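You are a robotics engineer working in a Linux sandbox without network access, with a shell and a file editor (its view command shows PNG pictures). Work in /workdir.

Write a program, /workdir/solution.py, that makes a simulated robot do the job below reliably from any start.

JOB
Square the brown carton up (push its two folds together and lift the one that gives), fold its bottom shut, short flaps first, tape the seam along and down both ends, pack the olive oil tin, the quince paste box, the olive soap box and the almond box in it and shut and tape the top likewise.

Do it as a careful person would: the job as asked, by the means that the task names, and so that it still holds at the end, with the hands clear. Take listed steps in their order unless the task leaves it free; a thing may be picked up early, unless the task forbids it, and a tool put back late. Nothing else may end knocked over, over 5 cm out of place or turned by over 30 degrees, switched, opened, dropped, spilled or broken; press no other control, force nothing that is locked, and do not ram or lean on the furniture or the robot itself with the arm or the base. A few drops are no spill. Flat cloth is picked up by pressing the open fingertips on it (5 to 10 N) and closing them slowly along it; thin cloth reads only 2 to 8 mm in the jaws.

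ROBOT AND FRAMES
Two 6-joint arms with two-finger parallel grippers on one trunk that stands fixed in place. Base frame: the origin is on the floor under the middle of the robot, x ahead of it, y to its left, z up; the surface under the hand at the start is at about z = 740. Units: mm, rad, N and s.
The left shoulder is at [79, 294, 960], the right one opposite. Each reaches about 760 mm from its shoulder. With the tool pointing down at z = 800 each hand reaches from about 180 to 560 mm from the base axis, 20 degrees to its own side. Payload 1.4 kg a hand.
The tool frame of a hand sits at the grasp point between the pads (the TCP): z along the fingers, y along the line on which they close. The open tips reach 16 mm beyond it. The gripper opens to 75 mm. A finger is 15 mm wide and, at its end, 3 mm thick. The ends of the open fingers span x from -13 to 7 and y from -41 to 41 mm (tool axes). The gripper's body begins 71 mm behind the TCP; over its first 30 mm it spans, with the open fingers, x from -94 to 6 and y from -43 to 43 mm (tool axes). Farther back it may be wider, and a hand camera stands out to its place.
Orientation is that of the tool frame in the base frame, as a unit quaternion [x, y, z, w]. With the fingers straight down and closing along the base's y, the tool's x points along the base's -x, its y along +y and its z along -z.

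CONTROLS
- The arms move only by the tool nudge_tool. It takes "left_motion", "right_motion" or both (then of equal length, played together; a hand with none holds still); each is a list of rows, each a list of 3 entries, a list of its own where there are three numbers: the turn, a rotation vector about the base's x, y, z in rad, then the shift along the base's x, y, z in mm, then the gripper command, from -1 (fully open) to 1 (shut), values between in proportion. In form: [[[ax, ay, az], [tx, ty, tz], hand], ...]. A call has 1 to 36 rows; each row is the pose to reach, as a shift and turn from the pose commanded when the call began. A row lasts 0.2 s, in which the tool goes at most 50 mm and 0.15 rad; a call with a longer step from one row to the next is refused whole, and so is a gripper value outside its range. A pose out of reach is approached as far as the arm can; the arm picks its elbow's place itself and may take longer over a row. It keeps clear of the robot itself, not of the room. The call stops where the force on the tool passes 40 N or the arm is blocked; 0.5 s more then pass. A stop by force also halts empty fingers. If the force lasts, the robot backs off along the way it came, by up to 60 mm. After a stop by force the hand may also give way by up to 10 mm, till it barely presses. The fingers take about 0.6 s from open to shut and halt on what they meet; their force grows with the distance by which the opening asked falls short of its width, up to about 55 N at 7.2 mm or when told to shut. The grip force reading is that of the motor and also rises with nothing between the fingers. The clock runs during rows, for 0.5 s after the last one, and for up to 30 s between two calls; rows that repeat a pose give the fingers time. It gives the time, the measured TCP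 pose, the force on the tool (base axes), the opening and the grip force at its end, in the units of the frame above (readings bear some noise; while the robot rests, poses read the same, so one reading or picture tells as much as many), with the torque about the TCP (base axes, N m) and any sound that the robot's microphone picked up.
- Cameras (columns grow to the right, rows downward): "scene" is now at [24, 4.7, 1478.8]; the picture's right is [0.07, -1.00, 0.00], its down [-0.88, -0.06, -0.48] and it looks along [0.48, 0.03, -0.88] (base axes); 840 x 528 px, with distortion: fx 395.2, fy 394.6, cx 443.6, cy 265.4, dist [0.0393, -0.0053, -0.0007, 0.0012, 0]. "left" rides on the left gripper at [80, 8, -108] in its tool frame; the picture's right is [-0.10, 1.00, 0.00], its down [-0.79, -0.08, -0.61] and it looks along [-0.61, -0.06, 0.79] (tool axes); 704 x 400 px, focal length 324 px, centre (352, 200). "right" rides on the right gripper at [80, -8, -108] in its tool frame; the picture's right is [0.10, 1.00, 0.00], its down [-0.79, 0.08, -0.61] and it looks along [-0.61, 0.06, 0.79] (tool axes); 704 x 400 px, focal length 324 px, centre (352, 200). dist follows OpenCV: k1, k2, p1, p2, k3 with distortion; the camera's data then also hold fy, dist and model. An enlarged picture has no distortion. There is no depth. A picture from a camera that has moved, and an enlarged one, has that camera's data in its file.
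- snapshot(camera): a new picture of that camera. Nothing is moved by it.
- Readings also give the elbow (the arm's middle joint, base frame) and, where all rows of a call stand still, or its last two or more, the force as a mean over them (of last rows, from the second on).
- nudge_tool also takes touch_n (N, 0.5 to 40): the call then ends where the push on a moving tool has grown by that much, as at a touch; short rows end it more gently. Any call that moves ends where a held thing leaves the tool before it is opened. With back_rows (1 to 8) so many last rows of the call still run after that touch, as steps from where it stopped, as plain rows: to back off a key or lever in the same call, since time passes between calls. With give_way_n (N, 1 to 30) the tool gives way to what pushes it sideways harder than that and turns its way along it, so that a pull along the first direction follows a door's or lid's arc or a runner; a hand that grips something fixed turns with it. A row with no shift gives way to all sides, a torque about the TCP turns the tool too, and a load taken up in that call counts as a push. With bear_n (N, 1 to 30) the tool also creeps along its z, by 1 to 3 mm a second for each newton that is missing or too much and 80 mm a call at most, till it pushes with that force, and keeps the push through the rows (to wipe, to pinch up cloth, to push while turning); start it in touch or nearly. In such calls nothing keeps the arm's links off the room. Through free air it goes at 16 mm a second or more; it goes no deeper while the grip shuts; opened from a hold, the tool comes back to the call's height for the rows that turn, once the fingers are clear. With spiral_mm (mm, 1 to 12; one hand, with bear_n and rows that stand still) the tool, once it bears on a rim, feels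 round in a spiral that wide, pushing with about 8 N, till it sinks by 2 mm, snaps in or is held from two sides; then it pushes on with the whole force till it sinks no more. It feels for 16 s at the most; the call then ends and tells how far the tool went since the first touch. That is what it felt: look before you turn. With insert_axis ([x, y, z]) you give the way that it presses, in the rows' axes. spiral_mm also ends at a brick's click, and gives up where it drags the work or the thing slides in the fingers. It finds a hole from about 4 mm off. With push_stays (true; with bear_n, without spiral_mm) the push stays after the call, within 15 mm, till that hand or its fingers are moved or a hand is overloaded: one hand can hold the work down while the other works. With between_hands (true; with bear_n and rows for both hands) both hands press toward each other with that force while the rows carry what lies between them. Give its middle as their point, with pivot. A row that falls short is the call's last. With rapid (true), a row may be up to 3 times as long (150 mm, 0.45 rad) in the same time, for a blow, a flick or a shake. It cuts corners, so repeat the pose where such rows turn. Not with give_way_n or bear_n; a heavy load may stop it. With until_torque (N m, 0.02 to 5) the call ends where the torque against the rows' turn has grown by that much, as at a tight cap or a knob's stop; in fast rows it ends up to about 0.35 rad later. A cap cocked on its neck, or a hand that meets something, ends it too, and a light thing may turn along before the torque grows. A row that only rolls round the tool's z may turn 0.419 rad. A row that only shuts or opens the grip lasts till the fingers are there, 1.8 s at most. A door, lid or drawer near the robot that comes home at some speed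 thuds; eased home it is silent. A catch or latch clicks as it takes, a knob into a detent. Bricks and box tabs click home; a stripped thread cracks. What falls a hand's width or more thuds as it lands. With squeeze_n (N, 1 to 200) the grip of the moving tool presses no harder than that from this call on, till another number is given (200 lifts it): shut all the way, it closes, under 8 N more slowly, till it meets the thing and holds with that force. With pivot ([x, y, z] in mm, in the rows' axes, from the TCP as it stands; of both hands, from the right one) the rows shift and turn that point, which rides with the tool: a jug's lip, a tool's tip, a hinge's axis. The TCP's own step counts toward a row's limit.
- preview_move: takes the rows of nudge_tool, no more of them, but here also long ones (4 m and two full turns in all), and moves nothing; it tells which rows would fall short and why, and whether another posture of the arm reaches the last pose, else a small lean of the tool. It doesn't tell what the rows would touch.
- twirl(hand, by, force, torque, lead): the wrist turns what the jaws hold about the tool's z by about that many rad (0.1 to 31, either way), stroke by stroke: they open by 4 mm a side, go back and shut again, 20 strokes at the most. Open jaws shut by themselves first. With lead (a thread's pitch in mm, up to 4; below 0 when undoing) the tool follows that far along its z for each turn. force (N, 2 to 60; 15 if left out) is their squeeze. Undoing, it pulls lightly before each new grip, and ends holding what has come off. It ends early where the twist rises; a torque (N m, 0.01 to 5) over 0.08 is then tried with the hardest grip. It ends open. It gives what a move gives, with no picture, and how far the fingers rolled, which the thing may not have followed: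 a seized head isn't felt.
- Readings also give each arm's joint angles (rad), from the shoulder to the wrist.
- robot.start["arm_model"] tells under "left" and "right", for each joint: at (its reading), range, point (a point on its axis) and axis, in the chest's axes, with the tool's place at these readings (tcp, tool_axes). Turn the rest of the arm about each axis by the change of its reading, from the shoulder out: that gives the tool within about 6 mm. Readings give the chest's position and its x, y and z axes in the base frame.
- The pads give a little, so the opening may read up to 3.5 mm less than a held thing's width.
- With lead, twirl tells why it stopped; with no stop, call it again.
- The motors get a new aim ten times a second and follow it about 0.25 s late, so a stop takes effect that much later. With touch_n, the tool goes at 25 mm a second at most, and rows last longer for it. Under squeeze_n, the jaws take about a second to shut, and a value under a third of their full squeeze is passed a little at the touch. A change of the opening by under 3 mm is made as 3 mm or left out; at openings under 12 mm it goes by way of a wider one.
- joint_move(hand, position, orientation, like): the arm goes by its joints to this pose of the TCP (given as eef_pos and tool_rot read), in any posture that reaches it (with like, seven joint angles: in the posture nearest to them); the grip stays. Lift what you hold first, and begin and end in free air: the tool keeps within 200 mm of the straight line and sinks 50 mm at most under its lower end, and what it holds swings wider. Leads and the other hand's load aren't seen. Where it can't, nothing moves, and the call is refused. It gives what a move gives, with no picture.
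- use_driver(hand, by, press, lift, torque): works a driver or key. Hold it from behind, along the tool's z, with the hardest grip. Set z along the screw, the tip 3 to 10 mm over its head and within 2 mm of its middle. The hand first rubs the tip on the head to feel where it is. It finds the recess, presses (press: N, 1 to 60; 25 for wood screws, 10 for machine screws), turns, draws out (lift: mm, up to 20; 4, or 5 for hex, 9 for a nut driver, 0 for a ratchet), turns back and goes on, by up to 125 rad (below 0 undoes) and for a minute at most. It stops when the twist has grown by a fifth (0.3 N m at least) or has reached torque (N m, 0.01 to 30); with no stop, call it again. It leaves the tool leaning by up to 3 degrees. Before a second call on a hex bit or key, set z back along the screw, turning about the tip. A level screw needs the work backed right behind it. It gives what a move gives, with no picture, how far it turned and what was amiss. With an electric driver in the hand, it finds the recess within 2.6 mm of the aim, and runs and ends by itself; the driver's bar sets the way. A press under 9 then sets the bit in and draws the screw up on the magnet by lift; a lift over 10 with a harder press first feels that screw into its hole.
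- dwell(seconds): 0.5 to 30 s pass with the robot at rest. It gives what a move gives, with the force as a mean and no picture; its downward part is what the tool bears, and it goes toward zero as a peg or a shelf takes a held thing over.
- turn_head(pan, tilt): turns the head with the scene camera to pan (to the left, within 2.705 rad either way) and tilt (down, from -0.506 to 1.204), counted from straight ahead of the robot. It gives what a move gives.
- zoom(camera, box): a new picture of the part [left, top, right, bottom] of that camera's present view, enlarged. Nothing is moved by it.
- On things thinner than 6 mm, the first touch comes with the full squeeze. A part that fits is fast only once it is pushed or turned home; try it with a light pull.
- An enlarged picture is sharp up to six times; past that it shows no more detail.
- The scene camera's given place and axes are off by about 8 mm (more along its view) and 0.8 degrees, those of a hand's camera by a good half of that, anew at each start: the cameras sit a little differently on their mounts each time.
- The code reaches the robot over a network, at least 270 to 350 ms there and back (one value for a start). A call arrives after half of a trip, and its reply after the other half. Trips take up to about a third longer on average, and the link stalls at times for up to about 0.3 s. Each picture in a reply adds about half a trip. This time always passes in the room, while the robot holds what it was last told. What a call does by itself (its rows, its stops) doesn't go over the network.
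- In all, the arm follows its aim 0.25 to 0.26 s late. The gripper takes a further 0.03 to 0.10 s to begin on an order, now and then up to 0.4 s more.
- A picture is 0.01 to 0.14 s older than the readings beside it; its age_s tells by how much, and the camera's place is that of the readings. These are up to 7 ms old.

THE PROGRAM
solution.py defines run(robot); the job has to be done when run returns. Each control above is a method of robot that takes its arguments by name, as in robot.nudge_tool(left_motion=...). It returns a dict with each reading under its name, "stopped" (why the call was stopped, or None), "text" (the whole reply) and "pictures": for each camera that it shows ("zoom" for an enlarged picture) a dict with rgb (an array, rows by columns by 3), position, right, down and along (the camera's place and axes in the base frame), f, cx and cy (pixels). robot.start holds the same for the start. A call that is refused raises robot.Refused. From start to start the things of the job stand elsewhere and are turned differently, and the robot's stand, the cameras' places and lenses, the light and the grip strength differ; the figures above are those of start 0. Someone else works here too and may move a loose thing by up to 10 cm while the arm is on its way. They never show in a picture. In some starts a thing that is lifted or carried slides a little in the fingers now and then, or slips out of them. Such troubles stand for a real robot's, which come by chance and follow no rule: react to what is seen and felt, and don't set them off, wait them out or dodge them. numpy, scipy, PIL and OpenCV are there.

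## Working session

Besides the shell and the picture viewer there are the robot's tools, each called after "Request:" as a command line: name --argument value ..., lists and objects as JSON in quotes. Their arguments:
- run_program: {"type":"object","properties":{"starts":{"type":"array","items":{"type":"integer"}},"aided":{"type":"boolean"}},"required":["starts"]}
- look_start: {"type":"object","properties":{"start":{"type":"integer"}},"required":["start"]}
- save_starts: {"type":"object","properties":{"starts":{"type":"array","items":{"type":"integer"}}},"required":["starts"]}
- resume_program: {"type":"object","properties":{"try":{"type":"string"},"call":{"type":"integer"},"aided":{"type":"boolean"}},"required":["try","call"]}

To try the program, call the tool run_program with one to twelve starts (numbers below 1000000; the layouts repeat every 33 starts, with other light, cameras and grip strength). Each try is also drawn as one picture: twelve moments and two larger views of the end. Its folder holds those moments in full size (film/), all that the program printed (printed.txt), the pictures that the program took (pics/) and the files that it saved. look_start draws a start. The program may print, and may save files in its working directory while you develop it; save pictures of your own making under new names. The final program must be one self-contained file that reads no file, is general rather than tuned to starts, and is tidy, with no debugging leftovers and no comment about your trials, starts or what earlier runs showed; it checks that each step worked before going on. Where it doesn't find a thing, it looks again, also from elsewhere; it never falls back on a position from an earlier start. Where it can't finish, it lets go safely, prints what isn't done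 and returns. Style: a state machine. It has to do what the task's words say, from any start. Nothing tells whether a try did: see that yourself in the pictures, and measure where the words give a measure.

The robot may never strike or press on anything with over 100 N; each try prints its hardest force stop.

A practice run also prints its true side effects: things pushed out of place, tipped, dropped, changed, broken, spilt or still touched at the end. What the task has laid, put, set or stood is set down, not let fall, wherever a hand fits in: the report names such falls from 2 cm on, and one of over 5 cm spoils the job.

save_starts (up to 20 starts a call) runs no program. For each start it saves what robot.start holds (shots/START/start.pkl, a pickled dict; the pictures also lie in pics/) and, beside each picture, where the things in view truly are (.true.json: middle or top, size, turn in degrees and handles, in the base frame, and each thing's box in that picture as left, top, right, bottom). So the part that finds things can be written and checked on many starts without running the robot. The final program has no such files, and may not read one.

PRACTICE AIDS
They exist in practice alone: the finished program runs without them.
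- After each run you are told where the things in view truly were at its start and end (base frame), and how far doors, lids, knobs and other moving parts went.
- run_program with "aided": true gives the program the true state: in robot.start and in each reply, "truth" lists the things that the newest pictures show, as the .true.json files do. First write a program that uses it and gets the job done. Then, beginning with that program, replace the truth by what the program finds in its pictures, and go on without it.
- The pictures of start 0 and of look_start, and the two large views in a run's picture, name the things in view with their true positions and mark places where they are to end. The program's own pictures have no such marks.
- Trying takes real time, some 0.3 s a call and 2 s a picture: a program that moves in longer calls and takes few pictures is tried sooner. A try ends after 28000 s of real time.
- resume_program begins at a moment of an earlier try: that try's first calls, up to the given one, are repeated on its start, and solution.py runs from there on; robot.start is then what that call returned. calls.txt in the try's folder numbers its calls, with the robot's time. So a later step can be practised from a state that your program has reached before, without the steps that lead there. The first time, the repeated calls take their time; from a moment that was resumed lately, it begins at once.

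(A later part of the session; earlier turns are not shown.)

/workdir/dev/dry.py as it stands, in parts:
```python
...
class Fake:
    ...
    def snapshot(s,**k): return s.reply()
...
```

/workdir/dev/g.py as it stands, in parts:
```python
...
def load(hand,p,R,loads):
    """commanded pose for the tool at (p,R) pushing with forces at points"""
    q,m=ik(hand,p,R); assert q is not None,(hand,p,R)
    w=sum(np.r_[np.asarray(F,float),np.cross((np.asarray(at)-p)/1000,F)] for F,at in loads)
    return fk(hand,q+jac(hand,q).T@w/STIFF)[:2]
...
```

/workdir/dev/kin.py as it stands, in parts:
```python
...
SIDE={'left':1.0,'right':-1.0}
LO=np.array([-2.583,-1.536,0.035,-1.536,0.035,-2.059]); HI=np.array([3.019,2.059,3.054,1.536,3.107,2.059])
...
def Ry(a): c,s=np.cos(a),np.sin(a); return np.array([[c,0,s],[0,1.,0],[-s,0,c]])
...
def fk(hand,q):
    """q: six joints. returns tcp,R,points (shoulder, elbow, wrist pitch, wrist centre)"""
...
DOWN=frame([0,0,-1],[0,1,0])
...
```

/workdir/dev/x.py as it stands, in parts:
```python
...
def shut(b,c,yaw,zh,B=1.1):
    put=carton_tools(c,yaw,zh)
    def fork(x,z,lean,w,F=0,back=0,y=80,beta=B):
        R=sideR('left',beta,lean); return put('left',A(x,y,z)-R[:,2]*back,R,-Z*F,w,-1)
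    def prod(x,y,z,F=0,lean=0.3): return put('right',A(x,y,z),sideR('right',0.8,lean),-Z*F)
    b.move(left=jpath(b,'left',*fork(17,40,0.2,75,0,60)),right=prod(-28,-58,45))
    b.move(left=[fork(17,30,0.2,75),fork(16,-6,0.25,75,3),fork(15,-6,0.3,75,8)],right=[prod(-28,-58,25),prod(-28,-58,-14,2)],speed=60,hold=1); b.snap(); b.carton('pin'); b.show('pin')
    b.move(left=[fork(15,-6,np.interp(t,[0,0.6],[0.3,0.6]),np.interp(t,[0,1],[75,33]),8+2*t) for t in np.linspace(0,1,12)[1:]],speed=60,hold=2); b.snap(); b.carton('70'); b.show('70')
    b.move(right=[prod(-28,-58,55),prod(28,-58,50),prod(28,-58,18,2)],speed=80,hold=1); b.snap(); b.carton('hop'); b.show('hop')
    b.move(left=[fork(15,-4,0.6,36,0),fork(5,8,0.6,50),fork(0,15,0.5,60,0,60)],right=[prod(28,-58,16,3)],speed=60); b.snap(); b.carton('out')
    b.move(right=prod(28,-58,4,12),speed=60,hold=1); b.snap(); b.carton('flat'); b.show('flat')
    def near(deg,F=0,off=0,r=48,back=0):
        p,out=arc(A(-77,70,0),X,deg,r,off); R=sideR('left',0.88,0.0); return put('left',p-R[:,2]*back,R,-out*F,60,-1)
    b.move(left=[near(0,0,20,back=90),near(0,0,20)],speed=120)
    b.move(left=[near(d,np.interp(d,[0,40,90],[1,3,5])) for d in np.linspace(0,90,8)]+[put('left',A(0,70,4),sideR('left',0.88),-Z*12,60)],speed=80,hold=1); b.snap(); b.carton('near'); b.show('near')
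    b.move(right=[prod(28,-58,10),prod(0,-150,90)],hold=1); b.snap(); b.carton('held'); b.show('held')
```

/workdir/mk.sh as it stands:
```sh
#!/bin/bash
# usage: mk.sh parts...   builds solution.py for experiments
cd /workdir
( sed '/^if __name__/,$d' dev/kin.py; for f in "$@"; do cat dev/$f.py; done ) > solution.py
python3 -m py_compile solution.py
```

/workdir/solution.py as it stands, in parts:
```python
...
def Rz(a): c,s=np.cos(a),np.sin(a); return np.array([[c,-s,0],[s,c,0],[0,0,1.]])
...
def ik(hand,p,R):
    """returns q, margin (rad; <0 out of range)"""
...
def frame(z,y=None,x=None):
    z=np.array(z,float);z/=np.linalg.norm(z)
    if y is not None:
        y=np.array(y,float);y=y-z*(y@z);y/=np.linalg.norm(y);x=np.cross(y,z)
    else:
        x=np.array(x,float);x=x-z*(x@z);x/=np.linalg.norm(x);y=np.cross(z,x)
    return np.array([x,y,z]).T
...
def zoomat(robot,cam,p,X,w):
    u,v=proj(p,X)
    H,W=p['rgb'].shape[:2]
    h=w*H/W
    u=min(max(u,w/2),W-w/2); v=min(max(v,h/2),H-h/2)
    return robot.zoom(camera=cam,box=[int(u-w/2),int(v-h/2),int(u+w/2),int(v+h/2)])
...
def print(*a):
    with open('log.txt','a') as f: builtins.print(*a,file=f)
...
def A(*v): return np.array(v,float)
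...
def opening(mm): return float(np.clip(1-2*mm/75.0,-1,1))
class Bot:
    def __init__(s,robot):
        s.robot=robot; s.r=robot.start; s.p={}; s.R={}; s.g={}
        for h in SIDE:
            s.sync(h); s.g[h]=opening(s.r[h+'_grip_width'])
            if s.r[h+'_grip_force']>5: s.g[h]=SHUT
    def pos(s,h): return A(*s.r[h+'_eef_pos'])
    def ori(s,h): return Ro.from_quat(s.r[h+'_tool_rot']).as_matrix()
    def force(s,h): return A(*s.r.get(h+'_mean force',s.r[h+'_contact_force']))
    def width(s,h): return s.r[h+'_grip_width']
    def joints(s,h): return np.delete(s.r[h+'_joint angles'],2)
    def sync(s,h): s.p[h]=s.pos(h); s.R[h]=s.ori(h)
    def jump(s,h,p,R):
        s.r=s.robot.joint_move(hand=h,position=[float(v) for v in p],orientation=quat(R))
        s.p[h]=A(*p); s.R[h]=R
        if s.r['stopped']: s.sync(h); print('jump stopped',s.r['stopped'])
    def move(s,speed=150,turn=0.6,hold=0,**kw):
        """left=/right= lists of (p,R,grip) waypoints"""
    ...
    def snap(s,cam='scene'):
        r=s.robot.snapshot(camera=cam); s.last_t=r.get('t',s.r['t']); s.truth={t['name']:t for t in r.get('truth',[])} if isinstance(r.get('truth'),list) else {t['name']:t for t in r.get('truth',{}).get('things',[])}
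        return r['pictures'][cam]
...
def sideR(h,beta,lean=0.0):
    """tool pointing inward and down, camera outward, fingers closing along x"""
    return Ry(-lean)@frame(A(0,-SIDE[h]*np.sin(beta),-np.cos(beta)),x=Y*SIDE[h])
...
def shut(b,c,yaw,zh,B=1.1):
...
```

View /workdir/m.png

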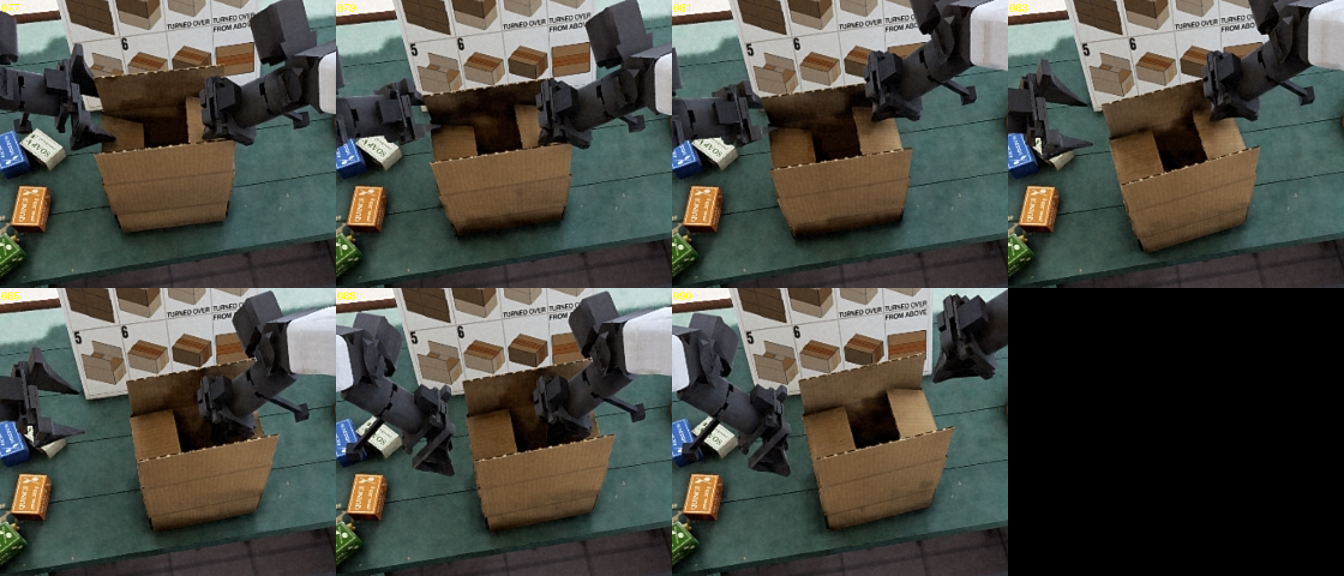

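```bash
cd /workdir; ls runs/044_start24/pics | head -30 | tr '\n' ' '; ls runs/*/pics/*zoom*.png | wc -l; cat > /tmp/e.py <<'EOF'
def run(robot):
    b=Bot(robot)
    robot.turn_head(pan=0,tilt=0.75)
    p=robot.snapshot(camera='scene')['pictures']['scene']
    a=np.array(p['along']); r=np.array(p['right']); d=np.array(p['down'])
    for k,(R,w) in enumerate([(frame(-Y,x=-A(*a)),75),(frame(-Y,x=-A(*a)),0),(frame(-Y,y=-A(*a)),0)]):
        q=A(330,60,1130)
        print(k,ik('left',q,R))
        if ik('left',q,R)[1]<0: R=R@Rz(np.pi); print(ik('left',q,R))
        b.jump('left',q,R); b.move(left=(None,None,opening(w)),hold=5)
        p=b.snap(); z=zoomat(robot,'scene',p,q-R[:,2]*90,330)['pictures']['zoom']
        pickle.dump((z,b.pos('left'),b.ori('left')),open(f'z{k}.pkl','wb'))
EOF
cp /tmp/e.py dev/e4.py; ./mk.sh head lib x g e4; python3 - <<'EOF'
import sys; sys.path.insert(0,'/workdir')
from solution import *
import builtins
a=A(np.cos(.75),0,-np.sin(.75))
for R in (frame(-Y,x=-a),frame(-Y,y=-a)):
    for s in (0,np.pi): builtins.print(ik('left',A(330,60,1130),R@Rz(s)))
EOF
```

```text
077_scene.json 077_scene.png 079_scene.json 079_scene.png 081_scene.json 081_scene.png 083_scene.json 083_scene.png 085_scene.json 085_scene.png 088_scene.json 088_scene.png 090_scene.json 090_scene.png 21
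(array([ 0.2, -0. ,  2.3, -0.8,  0.2,  2.3]), np.float64(-0.2617963267948964))
(array([ 0.3, -0.4,  2.4, -0.4,  0.3, -0.8]), np.float64(0.2655298456626788))
(array([ 0.3, -0.3,  2.5, -0.7,  0.3, -2.4]), np.float64(-0.33259265358979295))
(array([ 0.2, -0.1,  2.2, -0.5,  0.2,  0.8]), np.float64(0.2059021887540299))
```

Request:
run_program --starts '[24]'

```text
start 24: the program ran to its end; ended at 16 s after 14 calls; force stops 0; side effects: none; picture: runs/045_start24/film.png
truly, at the start (base frame, mm): brown carton middle [476.0, -173.0, 742.0], turned -91.0 degrees; olive oil tin middle [433.0, 90.0, 759.0], turned -55.0 degrees; brown carton inside top [431.0, -172.0, 818.0], turned -91.0 degrees; quince paste box middle [453.0, 250.0, 756.0], turned -12.0 degrees; olive soap box middle [578.0, 66.0, 755.0], turned 79.0 degrees; almond box middle [581.0, 227.0, 759.0], turned -165.0 degrees; brown carton left bottom flap middle [391.0, -136.0, 748.0], turned to 0.0 degrees (shut 90.0, open 0.0); brown carton front bottom flap middle [387.0, -171.0, 742.0], turned to 0.0 degrees (shut 90.0, open 0.0); brown carton left wall middle [476.0, -137.0, 748.0], turned to 2.0 degrees (shut 90.0, open 0.0); brown carton back bottom flap middle [385.0, -321.0, 751.0], turned to 0.0 degrees (shut 90.0, open 0.0); brown carton back wall middle [474.0, -322.0, 751.0], turned to 178.0 degrees (shut 90.0, open 0.0); brown carton left top flap middle [561.0, -138.0, 748.0], turned to 0.0 degrees (shut 90.0, open 0.0); brown carton front top flap middle [565.0, -174.0, 742.0], turned to 0.0 degrees (shut 90.0, open 0.0); brown carton back top flap middle [563.0, -323.0, 751.0], turned to 0.0 degrees (shut 90.0, open 0.0); green tape gun middle [520.0, -512.0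, 769.0], turned 15.0 degrees
truly, at the end (base frame, mm): brown carton middle [476.0, -173.0, 742.0], turned -91.0 degrees; olive oil tin middle [433.0, 90.0, 759.0], turned -55.0 degrees; brown carton inside top [431.0, -172.0, 818.0], turned -91.0 degrees; quince paste box middle [453.0, 250.0, 756.0], turned -12.0 degrees; olive soap box middle [578.0, 66.0, 755.0], turned 79.0 degrees; almond box middle [581.0, 227.0, 759.0], turned -165.0 degrees; brown carton left bottom flap middle [391.0, -136.0, 748.0], turned to 0.0 degrees (shut 90.0, open 0.0); brown carton front bottom flap middle [387.0, -171.0, 742.0], turned to 0.0 degrees (shut 90.0, open 0.0); brown carton left wall middle [476.0, -137.0, 748.0], turned to 2.0 degrees (shut 90.0, open 0.0); brown carton back bottom flap middle [385.0, -321.0, 751.0], turned to 0.0 degrees (shut 90.0, open 0.0); brown carton back wall middle [474.0, -322.0, 751.0], turned to 178.0 degrees (shut 90.0, open 0.0); brown carton left top flap middle [561.0, -138.0, 748.0], turned to 0.0 degrees (shut 90.0, open 0.0); brown carton front top flap middle [565.0, -174.0, 742.0], turned to 0.0 degrees (shut 90.0, open 0.0); brown carton back top flap middle [563.0, -323.0, 751.0], turned to 0.0 degrees (shut 90.0, open 0.0); green tape gun middle [520.0, -512.0, 769.0], turned 15.0 degrees
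truly, parts that move: brown carton left bottom flap turns from 90 (shut) to 0 (open) degrees: 0 at the start, 0 to 0 on the way, 0 at the end; brown carton front bottom flap turns from 90 (shut) to 0 (open) degrees: 0 at the start, 0 to 0 on the way, 0 at the end; brown carton left wall turns from 90 (shut) to 0 (open) degrees: 2 at the start, 2 to 2 on the way, 2 at the end; brown carton back bottom flap turns from 90 (shut) to 0 (open) degrees: 0 at the start, 0 to 0 on the way, 0 at the end; brown carton back wall turns from 90 (shut) to 0 (open) degrees: 178 at the start, 178 to 178 on the way, 178 at the end; brown carton left top flap turns from 90 (shut) to 0 (open) degrees: 0 at the start, 0 to 0 on the way, 0 at the end; brown carton front top flap turns from 90 (shut) to 0 (open) degrees: 0 at the start, 0 to 0 on the way, 0 at the end; brown carton back top flap turns from 90 (shut) to 0 (open) degrees: 0 at the start, 0 to 0 on the way, 0 at the end
```

```bash
cd /workdir; cat > /tmp/z.py <<'EOF'
import pickle,glob,numpy as np,cv2
d=sorted(glob.glob('/workdir/runs/*'))[-1]; out=[]
for k in range(3):
    z,p,R=pickle.load(open(f'{d}/z{k}.pkl','rb')); im=cv2.convertScaleAbs(z['rgb'][:,:,::-1],alpha=1.9)
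    def pr(X):
        v=p+R@np.array(X,float)-z['position']; w=v@z['along']; return int(z['cx']+z['f']*(v@z['right'])/w),int(z['cy']+z['f']*(v@z['down'])/w)
    g=im.copy()
    for zz in range(-220,41,20):
        a,b=([0,-80,zz],[0,80,zz]) if k<2 else ([-120,0,zz],[120,0,zz])
        cv2.line(g,pr(a),pr(b),(0,255,255) if zz%100 else (0,0,255),1)
    for t in range(-120,121,20):
        if k<2 and abs(t)>80: continue
        a,b=([0,t,-220],[0,t,40]) if k<2 else ([t,0,-220],[t,0,40])
        cv2.line(g,pr(a),pr(b),(0,255,255) if t else (0,0,255),1)
    out.append(cv2.addWeighted(im,0.6,g,0.4,0))
out.append(out[0]*0)
cv2.imwrite('/workdir/m.png',np.vstack([np.hstack(out[:2]),np.hstack(out[2:])]))
EOF
python3 /tmp/z.py
```

```text
(no output)
```

View /workdir/m.png

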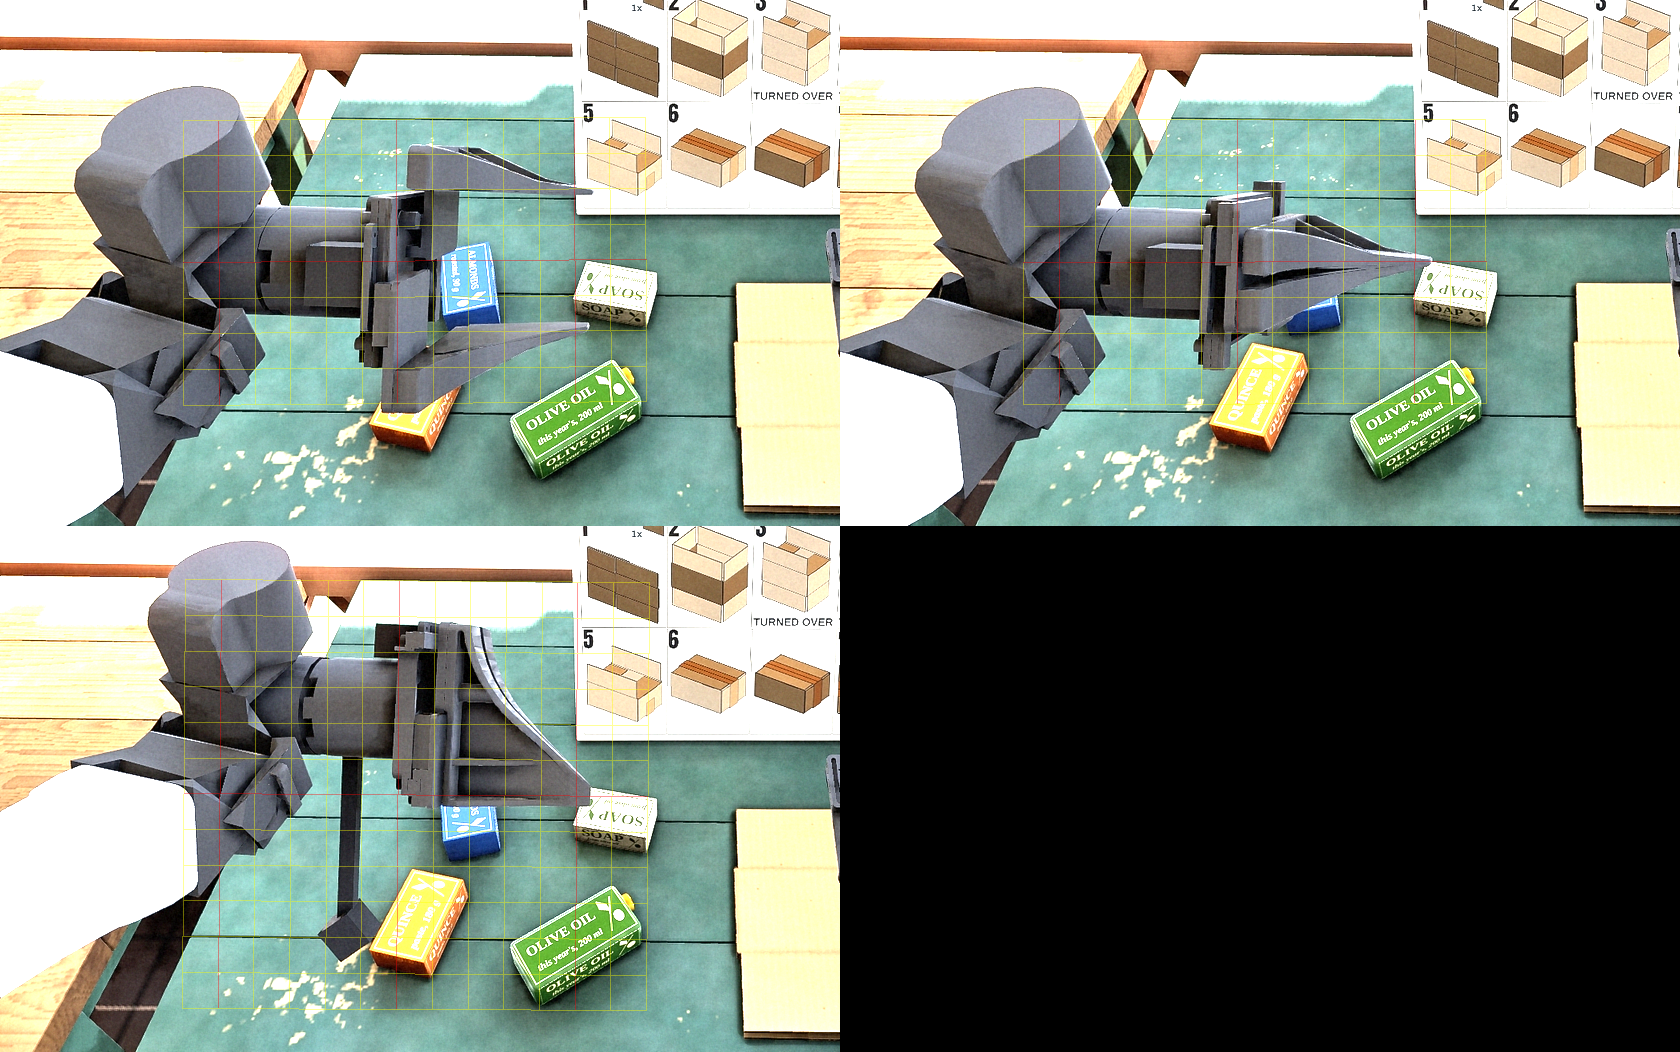

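```bash
cd /workdir; cat > dev/sim.py <<'EOF'
"""local stand-in for the robot, the carton and the goods (development only)"""
import numpy as np, mujoco, cv2, sys
from scipy.spatial.transform import Rotation as Ro
sys.path.insert(0,'/workdir/dev')
from kin import *
def f(v): return ' '.join(f'{x:.6g}' for x in np.ravel(v))
def mm(*v): return f(np.array(v,float)/1000)
GOODS={'olive oil tin':((123,55,38),.22),'quince paste box':((90,56,32),.13),'olive soap box':((80,52,30),.11),'almond box':((88,54,38),.1)}
def prism(sec,s): return [[x,s*y,z] for z,x0,t in sec for x in (x0,7) for y in (0,t)]
def arm(h,mu,rng,err):
    s=SIDE[h]; sg=-s; c=h[0]; fl=np.array([.7,.9,.8,.1,.1,.08])*rng.uniform(.5,1.4,6)
    J=lambda i,ax:f'<joint name="{c}{i}" axis="{ax}" damping="{5 if i<3 else 1.0}" armature="{.05 if i<3 else .01}" frictionloss="{fl[i]}"/>'
    G=f'contype="{1 if s>0 else 2}" conaffinity="{14 if s>0 else 13}" friction="{mu}" priority="1"'
    fing=''.join(f'''<body name="{c}f{k}" gravcomp="1"><joint name="{c}f{k}" type="slide" axis="0 {t} 0" range="0 .0375" damping="40" armature=".3"/>
      <geom name="{c}.tip{k}" type="mesh" mesh="tip{k}" mass=".02" {G}/><geom name="{c}.wedge{k}" type="mesh" mesh="mid{k}" mass=".02" {G}/><geom name="{c}.heel{k}" type="mesh" mesh="heel{k}" mass=".02" {G}/></body>''' for k,t in ((0,1),(1,-1)))
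    return f'''<body pos="{mm(60,300*s,960)}" gravcomp="1">{J(0,f"0 0 {sg}")}<geom size=".03" mass=".3" contype="0" conaffinity="0"/>
    <body pos=".02 0 0" gravcomp="1">{J(1,"0 1 0")}<geom name="{c}.upper" type="capsule" size=".035" fromto="0 0 0 0 0 .264" mass="1.2" {G}/>
    <body pos="0 0 .264" gravcomp="1">{J(2,"0 1 0")}<geom name="{c}.fore" type="capsule" size=".033" fromto="-.06 0 .03 -.06 0 .245" mass=".9" {G}/>
    <body pos="-.06 0 .245" gravcomp="1">{J(3,"0 1 0")}<geom name="{c}.wrist" type="capsule" size=".033" fromto="-.05 0 .074 0 0 .074" mass=".45" {G}/>
    <body pos="0 0 .074" gravcomp="1">{J(4,f"{sg} 0 0")}<geom name="{c}.wrist2" size=".04" mass=".4" {G}/>
    <body gravcomp="1">{J(5,f"0 0 {sg}")}<geom name="{c}.motor" type="cylinder" size=".029 .033" pos="0 0 .033" mass=".4" {G}/>
    <body name="{c}tool" pos="{mm(44,0,166.3)}" gravcomp="1"><geom name="{c}.rail" type="box" size="{mm(50,43,14)}" pos="{mm(-44,0,-87)}" mass=".15" {G}/>
    <geom name="{c}.cam" type="box" size="{mm(14,14,14)}" pos="{mm(82,8*s,-122)}" mass=".02" {G}/><geom name="{c}.stalk" type="capsule" size=".005" fromto="{mm(-15,0,-128,80,8*s,-128)}" mass=".01" {G}/>{fing}
    </body></body></body></body></body></body></body>'''
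class Refused(Exception): pass
class Sim:
    Refused=Refused
    def __init__(s,c,yaw,up='bottom',seed=0,goods={},hands=None,err=1.0,tilt=0,rest={},taped=(),verbose=True,mu=None,kf=None):
        rng=s.rng=np.random.default_rng(seed); s.verbose=verbose
        mf,mt,mc=mu or (rng.uniform(.7,1.1),rng.uniform(.45,.8),rng.uniform(.7,1.0)); kf=kf or rng.uniform(.7,1.3)*0.00093
        C=f'contype="4" conaffinity="15" friction="{mc}" density="155"'
        def wall(n,L,H,inner,pos,eul,joint,kids=''):
            fl=''.join(f'<body name="{n}{e}" pos="{mm(0,0,t*H/2)}"><joint name="{n}{e}" axis="0 {t} 0" damping=".004" armature="2e-5" range="-2.4 3.1"/><geom name="{n}{e}" type="box" size="{mm(1.65,inner/2,37.2)}" pos="{mm(0,0,t*37.8)}" {C}/></body>' for e,t in (('bf',1),('tf',-1)))
            return f'<body name="{n}w" pos="{pos}" euler="{eul}">{joint}<geom name="{n}w" type="box" size="{mm(1.65,L/2-1.7,H/2)}" {C}/>{fl}{kids}</body>'
        hj=lambda n,y:f'<joint name="{n}w" axis="0 0 1" pos="{mm(0,y,0)}" damping=".004" armature="1e-4" stiffness="{kf*92*4/3}"/>'
        back=wall('b',223.5,101,219,mm(111.75,76.75,0),f'0 0 {-np.pi/2}',hj('b',-111.75))
        box=wall('f',223.5,101,219,'0 0 0','0 0 0','<freejoint name="box"/>',wall('l',153.5,94,148,mm(76.75,111.75,0),f'0 0 {-np.pi/2}',hj('l',-76.75),back)+wall('r',153.5,94,148,mm(76.75,-111.75,0),f'0 0 {np.pi/2}',hj('r',76.75)))
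        gs=''.join(f'<body name="{n}" pos="{mm(*g[:2],g[3] if len(g)>3 else 740+GOODS[n][0][2]/2)}" euler="0 0 {g[2]}"><freejoint/><geom name="{n.split()[-2]}" type="box" size="{mm(*np.array(GOODS[n][0])/2)}" mass="{GOODS[n][1]}" contype="4" conaffinity="15" friction=".5"/></body>' for n,g in goods.items())
        S={'tip':[(16,-13,2.5),(0,-22,4.5),(-14,-35,8)],'mid':[(-14,-35,8),(-40,-66,20),(-68,-66,26)],'heel':[(-40,-66,20),(-50,-92,20),(-71,-92,26),(-71,-66,26)]}
        xml=f'''<mujoco><compiler angle="radian"/><option timestep=".002" cone="elliptic" impratio="10" integrator="implicitfast"><flag multiccd="enable"/></option>
        <default><geom solref=".005 1" solimp=".97 .995 .001"/></default>
        <asset>{''.join(f'<mesh name="{n}{k}" vertex="{mm(prism(v,t))}"/>' for n,v in S.items() for k,t in ((0,1),(1,-1)))}</asset>
        <worldbody><geom name="table" type="plane" size="2 2 .1" pos="0 0 .74" contype="8" conaffinity="7" friction="{mt}" priority="1"/>
        <geom name="plate" type="box" size=".1 .44 .035" pos=".07 0 .825" contype="8" conaffinity="7"/>
        {arm('left',mf,rng,err)}{arm('right',mf,rng,err)}{box}{gs}</worldbody>
        <contact><exclude body1="bw" body2="rw"/></contact>
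        <equality><joint joint1="rw" joint2="lw" solref=".005 1" solimp=".99 .999 .001"/><joint joint1="bw" joint2="lw" polycoef="0 -1 0 0 0" solref=".005 1" solimp=".99 .999 .001"/><joint joint1="lf0" joint2="lf1" solref=".005 1"/><joint joint1="rf0" joint2="rf1" solref=".005 1"/></equality></mujoco>'''
        m=s.m=mujoco.MjModel.from_xml_string(xml); d=s.d=mujoco.MjData(m)
        s.flaps=[a+e for e in('bf','tf') for a in 'lrfb']; s.fq=np.array([m.joint(n).qposadr[0] for n in s.flaps]); s.fj=np.array([m.joint(n).id for n in s.flaps])
        m.jnt_stiffness[s.fj]=[kf*(148 if n[0] in 'lr' else 219) for n in s.flaps]
        s.rest=np.radians([rest.get(n,0) for n in s.flaps]); d.qpos[s.fq]=s.rest; s.taped=np.zeros(8,bool); s.up=up
        for e in taped: s.tape(e,True)
        R=Rz(yaw)@Ry(tilt)@(np.eye(3) if up=='bottom' else Ry(np.pi)); z=c[2] if len(c)>2 else 740+(52.3 if ('tf' if up=='bottom' else 'bf') in taped else 125.6)
        a=m.joint('box').qposadr[0]; d.qpos[a:a+3]=(np.array([c[0],c[1],z])+R@[-76.75,0,0])/1000; d.qpos[a+3:a+7]=np.roll(Ro.from_matrix(R).as_quat(),1)
        s.qa={h:np.array([m.joint(f'{h[0]}{i}').qposadr[0] for i in range(6)]) for h in SIDE}; s.va={h:np.array([m.joint(f'{h[0]}{i}').dofadr[0] for i in range(6)]) for h in SIDE}
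        s.ga={h:m.joint(h[0]+'f0').qposadr[0] for h in SIDE}; s.gv={h:[m.joint(f'{h[0]}f{k}').dofadr[0] for k in(0,1)] for h in SIDE}
        s.off={h:np.array([0,0,0,0,np.pi/2,0])+0 for h in SIDE}; s.bias={}
        s.cmd={}; s.q={}; s.w={}; s.wa={}; s.sq={}; s.goods=goods; s.frames=[]
        for h in SIDE:
            p,R=(hands or {}).get(h,(np.array([330,-45+SIDE[h]*260,1000.]),DOWN)); s.cmd[h]=(np.array(p,float),R); s.q[h]=ik(h,p,R)[0]
            s.bias[h]=rng.normal(0,1,6)*[.003,.004,.004,.012,.012,.02]*err; s.off[h]=s.off[h]-s.bias[h]
            d.qpos[s.qa[h]]=s.q[h]-s.off[h]; d.qpos[s.ga[h]]=d.qpos[s.ga[h]+1]=.0375; s.w[h]=s.wa[h]=75.; s.sq[h]=55
        s.hits={}; s.run(0.3); s.start=s.reply()
    def tape(s,e,now=False):
        for i,n in enumerate(s.flaps):
            if n.endswith(e):
                s.taped[i]=True; s.rest[i]=np.pi/2; s.m.jnt_stiffness[s.fj[i]]=8; s.m.dof_damping[s.m.jnt_dofadr[s.fj[i]]]=.1
                if now: s.d.qpos[s.fq[i]]=np.pi/2
    def read(s,h): return s.d.qpos[s.qa[h]]+s.off[h]
    def wrench(s,h):
        q=s.read(h); p,R,_=fk(h,q); J=np.zeros((6,6))
        for i in range(6):
            e=np.zeros(6); e[i]=1e-5; p2,R2,_=fk(h,q+e); J[:3,i]=(p2-p)/1e-2; D=R2@R.T; J[3:,i]=np.array([D[2,1],D[0,2],D[1,0]])/1e-5
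        return -np.linalg.lstsq(J.T,KP*(s.q[h]-q)-s.d.qvel[s.va[h]]*[5,5,5,1,1,1],rcond=1e-3)[0]
    def run(s,T,q1={}):
        m,d=s.m,s.d; n=max(1,round(T/.01)); q0=dict(s.q); fr=np.zeros(6)
        for i in range(n):
            for h in SIDE:
                if h in q1: s.q[h]=q0[h]+(q1[h]-q0[h])*(i+1)/n
                d.qfrc_applied[s.va[h]]=KP*(s.q[h]-s.read(h))
                s.wa[h]+=np.clip(s.w[h]-s.wa[h],-1.25,1.25); want=s.wa[h]-(8 if s.w[h]==0 and s.wa[h]==0 else 0)
                d.qfrc_applied[s.gv[h]]=np.clip((want-2000*d.qpos[s.ga[h]])*3.0,-s.sq[h],55)
            th=d.qpos[s.fq]; free=~s.taped
            s.rest+=free*(np.maximum(.5*th-s.rest,0)*.03+np.maximum(.605*th-s.rest,0)*.0025); m.qpos_spring[s.fq]=s.rest
            mujoco.mj_step(m,d,5)
            if i%5==4 or n<5:
                tot={}
                for k in range(d.ncon):
                    a,b=sorted(m.geom(g).name for g in d.contact.geom[k])
                    if '.' in a+b: mujoco.mj_contactForce(m,d,k,fr); key=(a,b) if '.' in a else (b,a); tot[key]=tot.get(key,0)+fr[0]
                for k,v in tot.items(): s.hits[k]=max(s.hits.get(k,0),v)
    def state(s):
        d=s.d; a,b=d.body('fw'),d.body('bw'); R=a.xmat.reshape(3,3)
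        return (a.xpos+b.xpos)*500,R,dict(zip(s.flaps,np.degrees(d.qpos[s.fq])))
    def truth(s):
        d=s.d; c,R,fl=s.state(); N=dict(l='left',r='right',f='front',b='back')
        t=[dict(name='brown carton',centre=np.round(d.body('fw').xpos*1000).tolist(),yaw=round(np.degrees(np.arctan2(-R[1,1],-R[0,1])),1),tilt=round(np.degrees(np.arccos(R[2,0])))),dict(name='brown carton back wall',centre=np.round(d.body('bw').xpos*1000).tolist())]
        t+=[dict(name=f"brown carton {N[n[0]]} {'bottom' if n[1]=='b' else 'top'} flap",now=v) for n,v in fl.items() if abs(v-(90 if s.taped[s.flaps.index(n)] else 0))>2.5]
        return t+[dict(name=n,centre=(d.body(n).xpos*1000).tolist(),yaw=np.degrees(np.arctan2(d.body(n).xmat[3],d.body(n).xmat[0]))) for n in s.goods]
    def reply(s,stopped=None):
        r={'t':s.d.time,'stopped':stopped,'text':'','truth':s.truth(),'pictures':{c:None for c in('scene','left','right')}}
        for h in SIDE:
            q=s.read(h); p,R,_=fk(h,q); w=s.wrench(h)
            r.update({h+'_eef_pos':p,h+'_tool_rot':Ro.from_matrix(R).as_quat(),h+'_grip_width':round(2000*s.d.qpos[s.ga[h]],1),h+'_grip_force':0,h+'_contact_force':w[:3],h+'_torque':w[3:],h+'_joint angles':np.insert(q,2,0)})
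        return r
    def snapshot(s,**k):
        s.run(.5); s.frames.append((s.d.geom_xpos.copy(),s.d.geom_xmat.copy()))
        if s.verbose: print('      hits',' '.join(f'{a}>{b}:{v:.0f}' for (a,b),v in sorted(s.hits.items()) if v>.5))
        s.allhits=getattr(s,'allhits',{}); s.allhits.update({k:max(v,s.allhits.get(k,0)) for k,v in s.hits.items()}); s.hits={}
        return s.reply()
    def dwell(s,seconds): s.run(seconds); return s.reply()
    def nudge_tool(s,touch_n=None,squeeze_n=None,**k):
        rows={h:k[h+'_motion'] for h in SIDE if h+'_motion' in k}; c0=dict(s.cmd); stop=None; s.run(.15)
        F0={h:s.wrench(h)[:3] for h in rows}
        for h in rows:
            if squeeze_n: s.sq[h]=min(squeeze_n,55)
        for i in range(len(next(iter(rows.values())))):
            q1={}; T=.2; way={}
            for h in rows:
                r=rows[h][i]; p=c0[h][0]+r[1]; R=Ro.from_rotvec(r[0]).as_matrix()@c0[h][1]; way[h]=p-s.cmd[h][0]; s.cmd[h]=(p,R); s.w[h]=(1-r[2])*37.5
                q=ik(h,p,R)[0]; q1[h]=s.q[h] if q is None else np.clip(q,LO,HI); T=max(T,np.abs(q1[h]-s.q[h]).max()/1.5,np.linalg.norm(way[h])/25*bool(touch_n))
            s.run(T,q1)
            for h in rows:
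                F=s.wrench(h)[:3]
                if np.linalg.norm(F)>40: stop='force'
                if touch_n and np.any(way[h]) and -(F-F0[h])@way[h]/np.linalg.norm(way[h])>touch_n: stop='touch'
            if stop:
                for h in rows: s.q[h]=s.read(h); s.cmd[h]=fk(h,s.q[h])[:2]
                break
        s.run(.65); return s.reply(stop)
    def draw(s,which=None,eyes=((60,-45,1400),),at=(450,-45,900),W=330,fov=.5,cols=4,out='/workdir/m.png'):
        from scipy.spatial import ConvexHull
        m=s.m; tiles=[]; shapes={}
        for g in range(m.ngeom):
            t=m.geom_type[g]; z=m.geom_size[g]
            if t==7: i=m.geom_dataid[g]; v=m.mesh_vert[m.mesh_vertadr[i]:][:m.mesh_vertnum[i]]
            elif t==6: v=np.array([[a,b,c] for a in(-1,1) for b in(-1,1) for c in(-1,1)])*z
            elif t in(3,5): v=np.array([[z[0]*np.cos(a),z[0]*np.sin(a),c*z[1]] for a in np.arange(8)*.785 for c in(-1,1)])
            else: continue
            shapes[g]=(v,ConvexHull(v).simplices)
        for k in (which or range(len(s.frames))):
          for eye in eyes:
            P,M=s.frames[k]; a=np.array(at,float)-eye; a/=np.linalg.norm(a); r=np.cross(a,[.001,0,1]); r/=np.linalg.norm(r); Cm=np.array([r,np.cross(a,r),a])
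            im=np.full((W,W,3),235,np.uint8); zb=np.zeros((W,W))
            for g,(v,tri) in shapes.items():
                n=m.geom(g).name; col=np.array((90,90,200) if n[:2]=='l.' else (200,110,70) if n[:2]=='r.' else (70,160,70) if len(n)>3 else (90,150,200) if n[-1]=='w' else (120,190,230))
                c=((v@M[g].reshape(3,3).T+P[g])*1000-eye)@Cm.T
                if c[:,2].min()<30: continue
                uv=W/2+c[:,:2]/c[:,2:]*W/2/fov
                for t in tri:
                    nn=np.cross(c[t[1]]-c[t[0]],c[t[2]]-c[t[0]]); nn/=np.linalg.norm(nn)+1e-12; mk=np.zeros((W,W),np.uint8); cv2.fillConvexPoly(mk,np.round(uv[t]).astype(np.int32),1); y,x=np.nonzero(mk)
                    iz=(((x-W/2)*nn[0]+(y-W/2)*nn[1])*2*fov/W+nn[2])/(nn@c[t[0]]+1e-9); iz=np.clip(iz,1/c[t,2].max(),1/c[t,2].min()); ok=iz>zb[y,x]; zb[y[ok],x[ok]]=iz[ok]; im[y[ok],x[ok]]=col*(.5+.5*abs(nn@[.5,.5,.7]))
            cv2.putText(im,str(k),(3,14),0,.5,(0,0,0)); tiles.append(im)
        tiles+=[tiles[0]*0]*(-len(tiles)%cols); cv2.imwrite(out,np.vstack([np.hstack(tiles[i:i+cols]) for i in range(0,len(tiles),cols)]))
KP=np.array([80,80,80,10,10,10.])
EOF
cat > dev/t1.py <<'EOF'
import sys,time,builtins; sys.path[:0]=['/workdir','/workdir/dev']
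from sim import *
import solution as S
S.print=builtins.print; S.mark=lambda *a:None
t=time.time()
s=Sim((448.5,-44),-0.035,rest={'lbf':79,'rbf':72},hands={h:(np.array([440,-44+SIDE[h]*100,1000.]),S.sideR(h,0.8,0.2)) for h in SIDE},err=0,mu=(.9,.6,.8),kf=.00093)
b=S.Bot(s); S.shut(b,S.A(448.5,-44),-0.035,916.5); print(time.time()-t,s.d.time); s.draw()
EOF
./mk.sh head lib x g e2; python3 dev/t1.py 2>&1 | cut -c1-150
```

```text
  >> ['']
  >> ['']
      hits l.tip1>lbf:10 l.wedge0>bbf:1 r.heel0>fbf:4 r.rail>fbf:11 r.tip0>rbf:1 r.wedge0>fbf:1
    pin c[395.0, -41.0, 862.0] y-91.8 t90 lbf=114 rbf=80 fbf=-12 bbf=13 ftf=-19 btf=18
pin t7 l p[518.7  54.4 927. ] e[29.7 -9.7 43.5] a[-4.5 -9.5 -0.6] F[ 5.2 -1.1  5.9] w74.4
pin t7 r p[ 426.1 -112.5  936. ] e[18.   4.1 32.7] a[ 2.7 -5.7 -0.2] F[-2.1 -3.3 10.4] w-2.1
  >> ['']
      hits l.tip0>bbf:10 l.tip1>lbf:14 l.wedge0>bbf:9 r.heel0>fbf:3 r.rail>fbf:12 r.tip0>rbf:5 r.tip1>rbf:1 r.wedge0>fbf:1
    70 c[393.0, -37.0, 862.0] y-87.5 t88 lbf=111 rbf=87 fbf=-17 bbf=43 ftf=-21 btf=9
70 t11 l p[508.2  67.5 930.1] e[62.9 -3.2 70. ] a[ -3.5 -19.6   1.8] F[7.8 0.2 6.8] w34.2
70 t11 r p[ 419.7 -110.9  929.8] e[11.7  5.8 26.5] a[ 2.9 -4.   0.3] F[-2.5 -2.7  8.6] w-2.1
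  >> ['']
      hits l.tip0>bbf:7 l.tip1>lbf:10 l.wedge1>lbf:4 r.heel0>fbf:1 r.rail>fbf:7 r.tip0>rbf:1 r.wedge0>fbf:1
    hop c[369.0, -38.0, 865.0] y-87.5 t90 lbf=108 rbf=87 bbf=40 btf=-10
hop t15 l p[491.3  63.1 927.4] e[46.  -7.6 67.3] a[ -5.  -15.4  -0.1] F[ 0.2  3.2 10.5] w33.5
hop t15 r p[ 463.3 -117.8  937.3] e[-1.4  0.4  2.9] a[0.1 0.1 0.1] F[-0.6 -0.1  1.6] w-2.0
  >> ['']
      hits l.tip0>bbf:5 l.tip1>lbf:9 l.wedge0>bbf:1 l.wedge1>lbf:7 r.tip0>rbf:2
    out c[363.0, -40.0, 865.0] y-87.5 t90 lbf=87 rbf=86 bbf=24 ftf=5 btf=8
  >> ['']
      hits r.tip0>rbf:4 r.tip1>rbf:2 r.wedge0>rbf:1
    flat c[342.0, -41.0, 862.0] y-86.5 t89 lbf=85 rbf=138 bbf=24 ftf=17 btf=-3
flat t21 l p[465.  103.3 976. ] e[ 0.2  0.1 -0.9] a[0.1 0.1 0.1] F[ 0.5 -0.1 -0.3] w60.0
flat t21 r p[ 448.  -126.5  900.5] e[20.3 13.  28.1] a[ 3.9 -6.2  1.2] F[-0.9  0.2  6.9] w-2.0
  >> ['']
  >> ['']
      hits l.heel0>bbf:1 l.tip0>bbf:3 l.tip0>lbf:8 l.tip1>lbf:5 l.wedge0>bbf:6 l.wedge0>lbf:2 r.rail>bbf:2 r.tip0>rbf:4 r.tip1>rbf:3 r.wedge0>rbf:2
    near c[351.0, -38.0, 863.0] y-90.3 t89 lbf=134 rbf=137 bbf=-3 ftf=16
near t28 l p[445.6  50.3 900.7] e[ 17.2 -16.   25.1] a[-5.1 -5.7 -1.6] F[ 0.3 -0.6  4.9] w59.9
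near t28 r p[ 447.9 -124.2  897.8] e[20.2 15.3 25.4] a[ 4.1 -6.   1.4] F[0.4 1.4 5.4] w-2.0
  >> ['']
      hits l.heel0>bbf:2 l.tip0>lbf:3 l.wedge0>bbf:1 l.wedge0>lbf:2 r.tip0>rbf:2 r.tip1>rbf:1 r.wedge0>rbf:2
    held c[358.0, -38.0, 864.0] y-88.6 t89 lbf=135 rbf=83 ftf=13
held t31 l p[447.8  50.  899.6] e[ 19.3 -16.3  24.1] a[-4.8 -6.4 -1.8] F[ 0.2 -1.1  4.4] w60.1
held t31 r p[ 441.4 -205.9 1014.1] e[ 1.8 -0.6 -3. ] a[-0.4  0.  -0.2] F[ 0.6  0.8 -1.3] w-2.0
1.45339035987854 31.599999999993365
```

View /workdir/m.png

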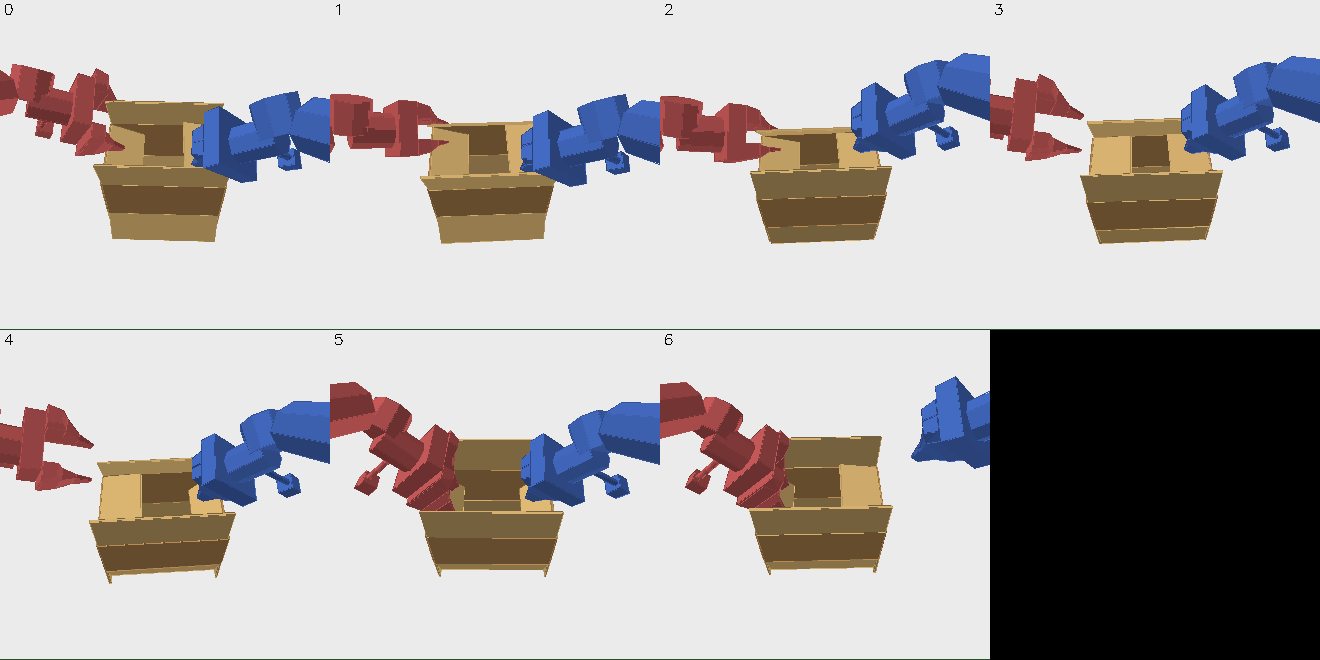

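```bash
cd /workdir; python3 - <<'EOF'
s=open('dev/sim.py').read()
s=s.replace("'text':''","'text':'t:'").replace('damping="40" armature=".3"/>','damping="40" armature=".3" solreflimit=".005 1" solimplimit=".99 .999 .001"/>')
s=s.replace('damping=".004" armature="2e-5" range','damping=".004" frictionloss=".008" armature="2e-5" range')
s=s.replace("s.run(.5); s.frames.append(","s.run(.5); s.log=getattr(s,'log',[])+[s.state()]; s.log[-1]=(s.log[-1][0],s.log[-1][1].copy(),s.log[-1][2]); s.frames.append(")
open('dev/sim.py','w').write(s)
s=open('dev/x.py').read()
s=s.replace("def prod(x,y,z,F=0,lean=0.3)","def prod(x,y,z,F=0,lean=0.0)").replace("prod(-28,","prod(-18,")
open('dev/x.py','w').write(s)
EOF
cat > dev/many.py <<'EOF'
import sys,time,builtins; sys.path[:0]=['/workdir','/workdir/dev']
from sim import *
import solution as S
from multiprocessing import Pool
S.mark=lambda *a:None
def line(s,c0,y0,e='bf'):
    o=[]
    for c,R,fl in s.log:
        yw=(np.degrees(np.arctan2(R[1,1],R[0,1])-y0)-90+90)%180-90
        o.append(f"{c[0]-c0[0]:3.0f},{c[1]-c0[1]:3.0f},{yw:2.0f} b{fl['b'+e]:2.0f} f{fl['f'+e]:2.0f}")
    return '|'.join(o)
def odd(s,least=2): return ' '.join(f'{a}>{b}:{v:.0f}' for (a,b),v in sorted(s.allhits.items()) if v>least and 'tip' not in a and 'wedge' not in a)
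def go(trial):
    if len(sys.argv)>1 and sys.argv[1][0]=='v':
        S.print=builtins.print; s,txt=trial(int(sys.argv[1][1:]),True); print(txt); s.draw(**getattr(s,'view',{}))
    else:
        S.print=lambda *a: builtins.print(*a) if a and str(a[0]).startswith('!!') else None
        global one
        def one(i): return f'{i} '+trial(i,False)[1]
        with Pool(2) as p: print('\n'.join(p.map(one,range(int(sys.argv[1]) if len(sys.argv)>1 else 8))))
EOF
cat > dev/t1.py <<'EOF'
from many import *
def trial(seed,v):
    rng=np.random.default_rng(seed+99); c=S.A(448.5,-44); e=rng.normal(0,2,2)
    s=Sim(c+e,rng.normal(0,.015),rest={'lbf':72,'rbf':72},hands={h:(np.array([440,-44+SIDE[h]*100,1000.]),S.sideR(h,0.8,0.2)) for h in SIDE},seed=seed,verbose=v)
    b=S.Bot(s); S.shut(b,c,0,916.5)
    return s,line(s,c,0)+' '+odd(s)
go(trial)
EOF
./mk.sh head lib x g e2; python3 dev/t1.py 10
```

```text
0   1, -1, 0 b 8 f 0|  2, -0,-1 b77 f 0|  1, -0,-1 b78 f 0| -0, -0,-0 b85 f 0| 15, -0, 0 b90 f 0| 21, -1,-0 b90 f90| 21, -0,-0 b90 f90 
1  -0,  1, 1 b 4 f 0| -4,  1, 1 b55 f 0|-10,  1, 1 b63 f 0|-11,  0, 1 b62 f 0|-17,  0, 1 b90 f 0| -2,  0, 1 b90 f90| -1,  0, 1 b90 f90 
2   1, -4, 1 b 4 f 0| -1, -4, 0 b67 f 0|  0, -3, 1 b73 f 0| -1, -3, 1 b83 f 0|  5, -3, 2 b90 f 0| 19, -2, 2 b90 f90| 17, -2, 2 b88 f90 
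3   2,  4, 1 b 8 f 0|-11,  4, 1 b56 f 0|-22,  4, 1 b61 f 0|-21,  4, 1 b65 f 0|-23,  4, 1 b90 f 0|-18,  6,-1 b90 f87|-18,  6,-1 b90 f87 
4   4, -2, 1 b 6 f 0|  4, -2,-0 b70 f 0|  7, -2, 1 b76 f 0|  5, -1, 2 b83 f 0| 16, -1, 2 b90 f 0| 27, -1, 2 b90 f90| 26, -1, 2 b88 f90 
5   1,  1,-0 b 8 f 0| -1,  1,-1 b73 f 0| -1,  1,-0 b74 f 0|  1,  1,-0 b81 f 0|  2,  1, 0 b90 f 0|  2,  1, 0 b90 f90| -0,  2, 0 b90 f90 
6   1,  3, 2 b 7 f 0|  5,  3, 1 b75 f 0|  6,  3, 1 b76 f 0|  2,  3, 2 b80 f 0|  8,  3, 2 b90 f 0| 20,  4, 2 b90 f90| 20,  4, 2 b90 f90 
7   3,  1, 0 b 8 f 0|  1,  1, 0 b72 f 0|  1,  1, 0 b75 f 0|  2,  1, 0 b81 f 0|  9,  1, 1 b90 f 0| 14,  1, 1 b90 f90|  7,  1, 1 b90 f90 
8   4, -4,-0 b 6 f 0| -0, -4, 0 b62 f 0| -5, -4, 0 b69 f 0| -7, -4, 0 b73 f 0|-18, -4, 1 b90 f 0|-32,-13, 6 b90 f23|-32,-13, 6 b90 f23 
9   8,  0, 2 b10 f 0|  6,  2, 2 b70 f 0|  6,  2, 2 b74 f 0|  5,  3, 4 b85 f 0|  9,  3, 4 b90 f 0| 16,  4, 4 b90 f90| 14,  4, 4 b90 f90 
```

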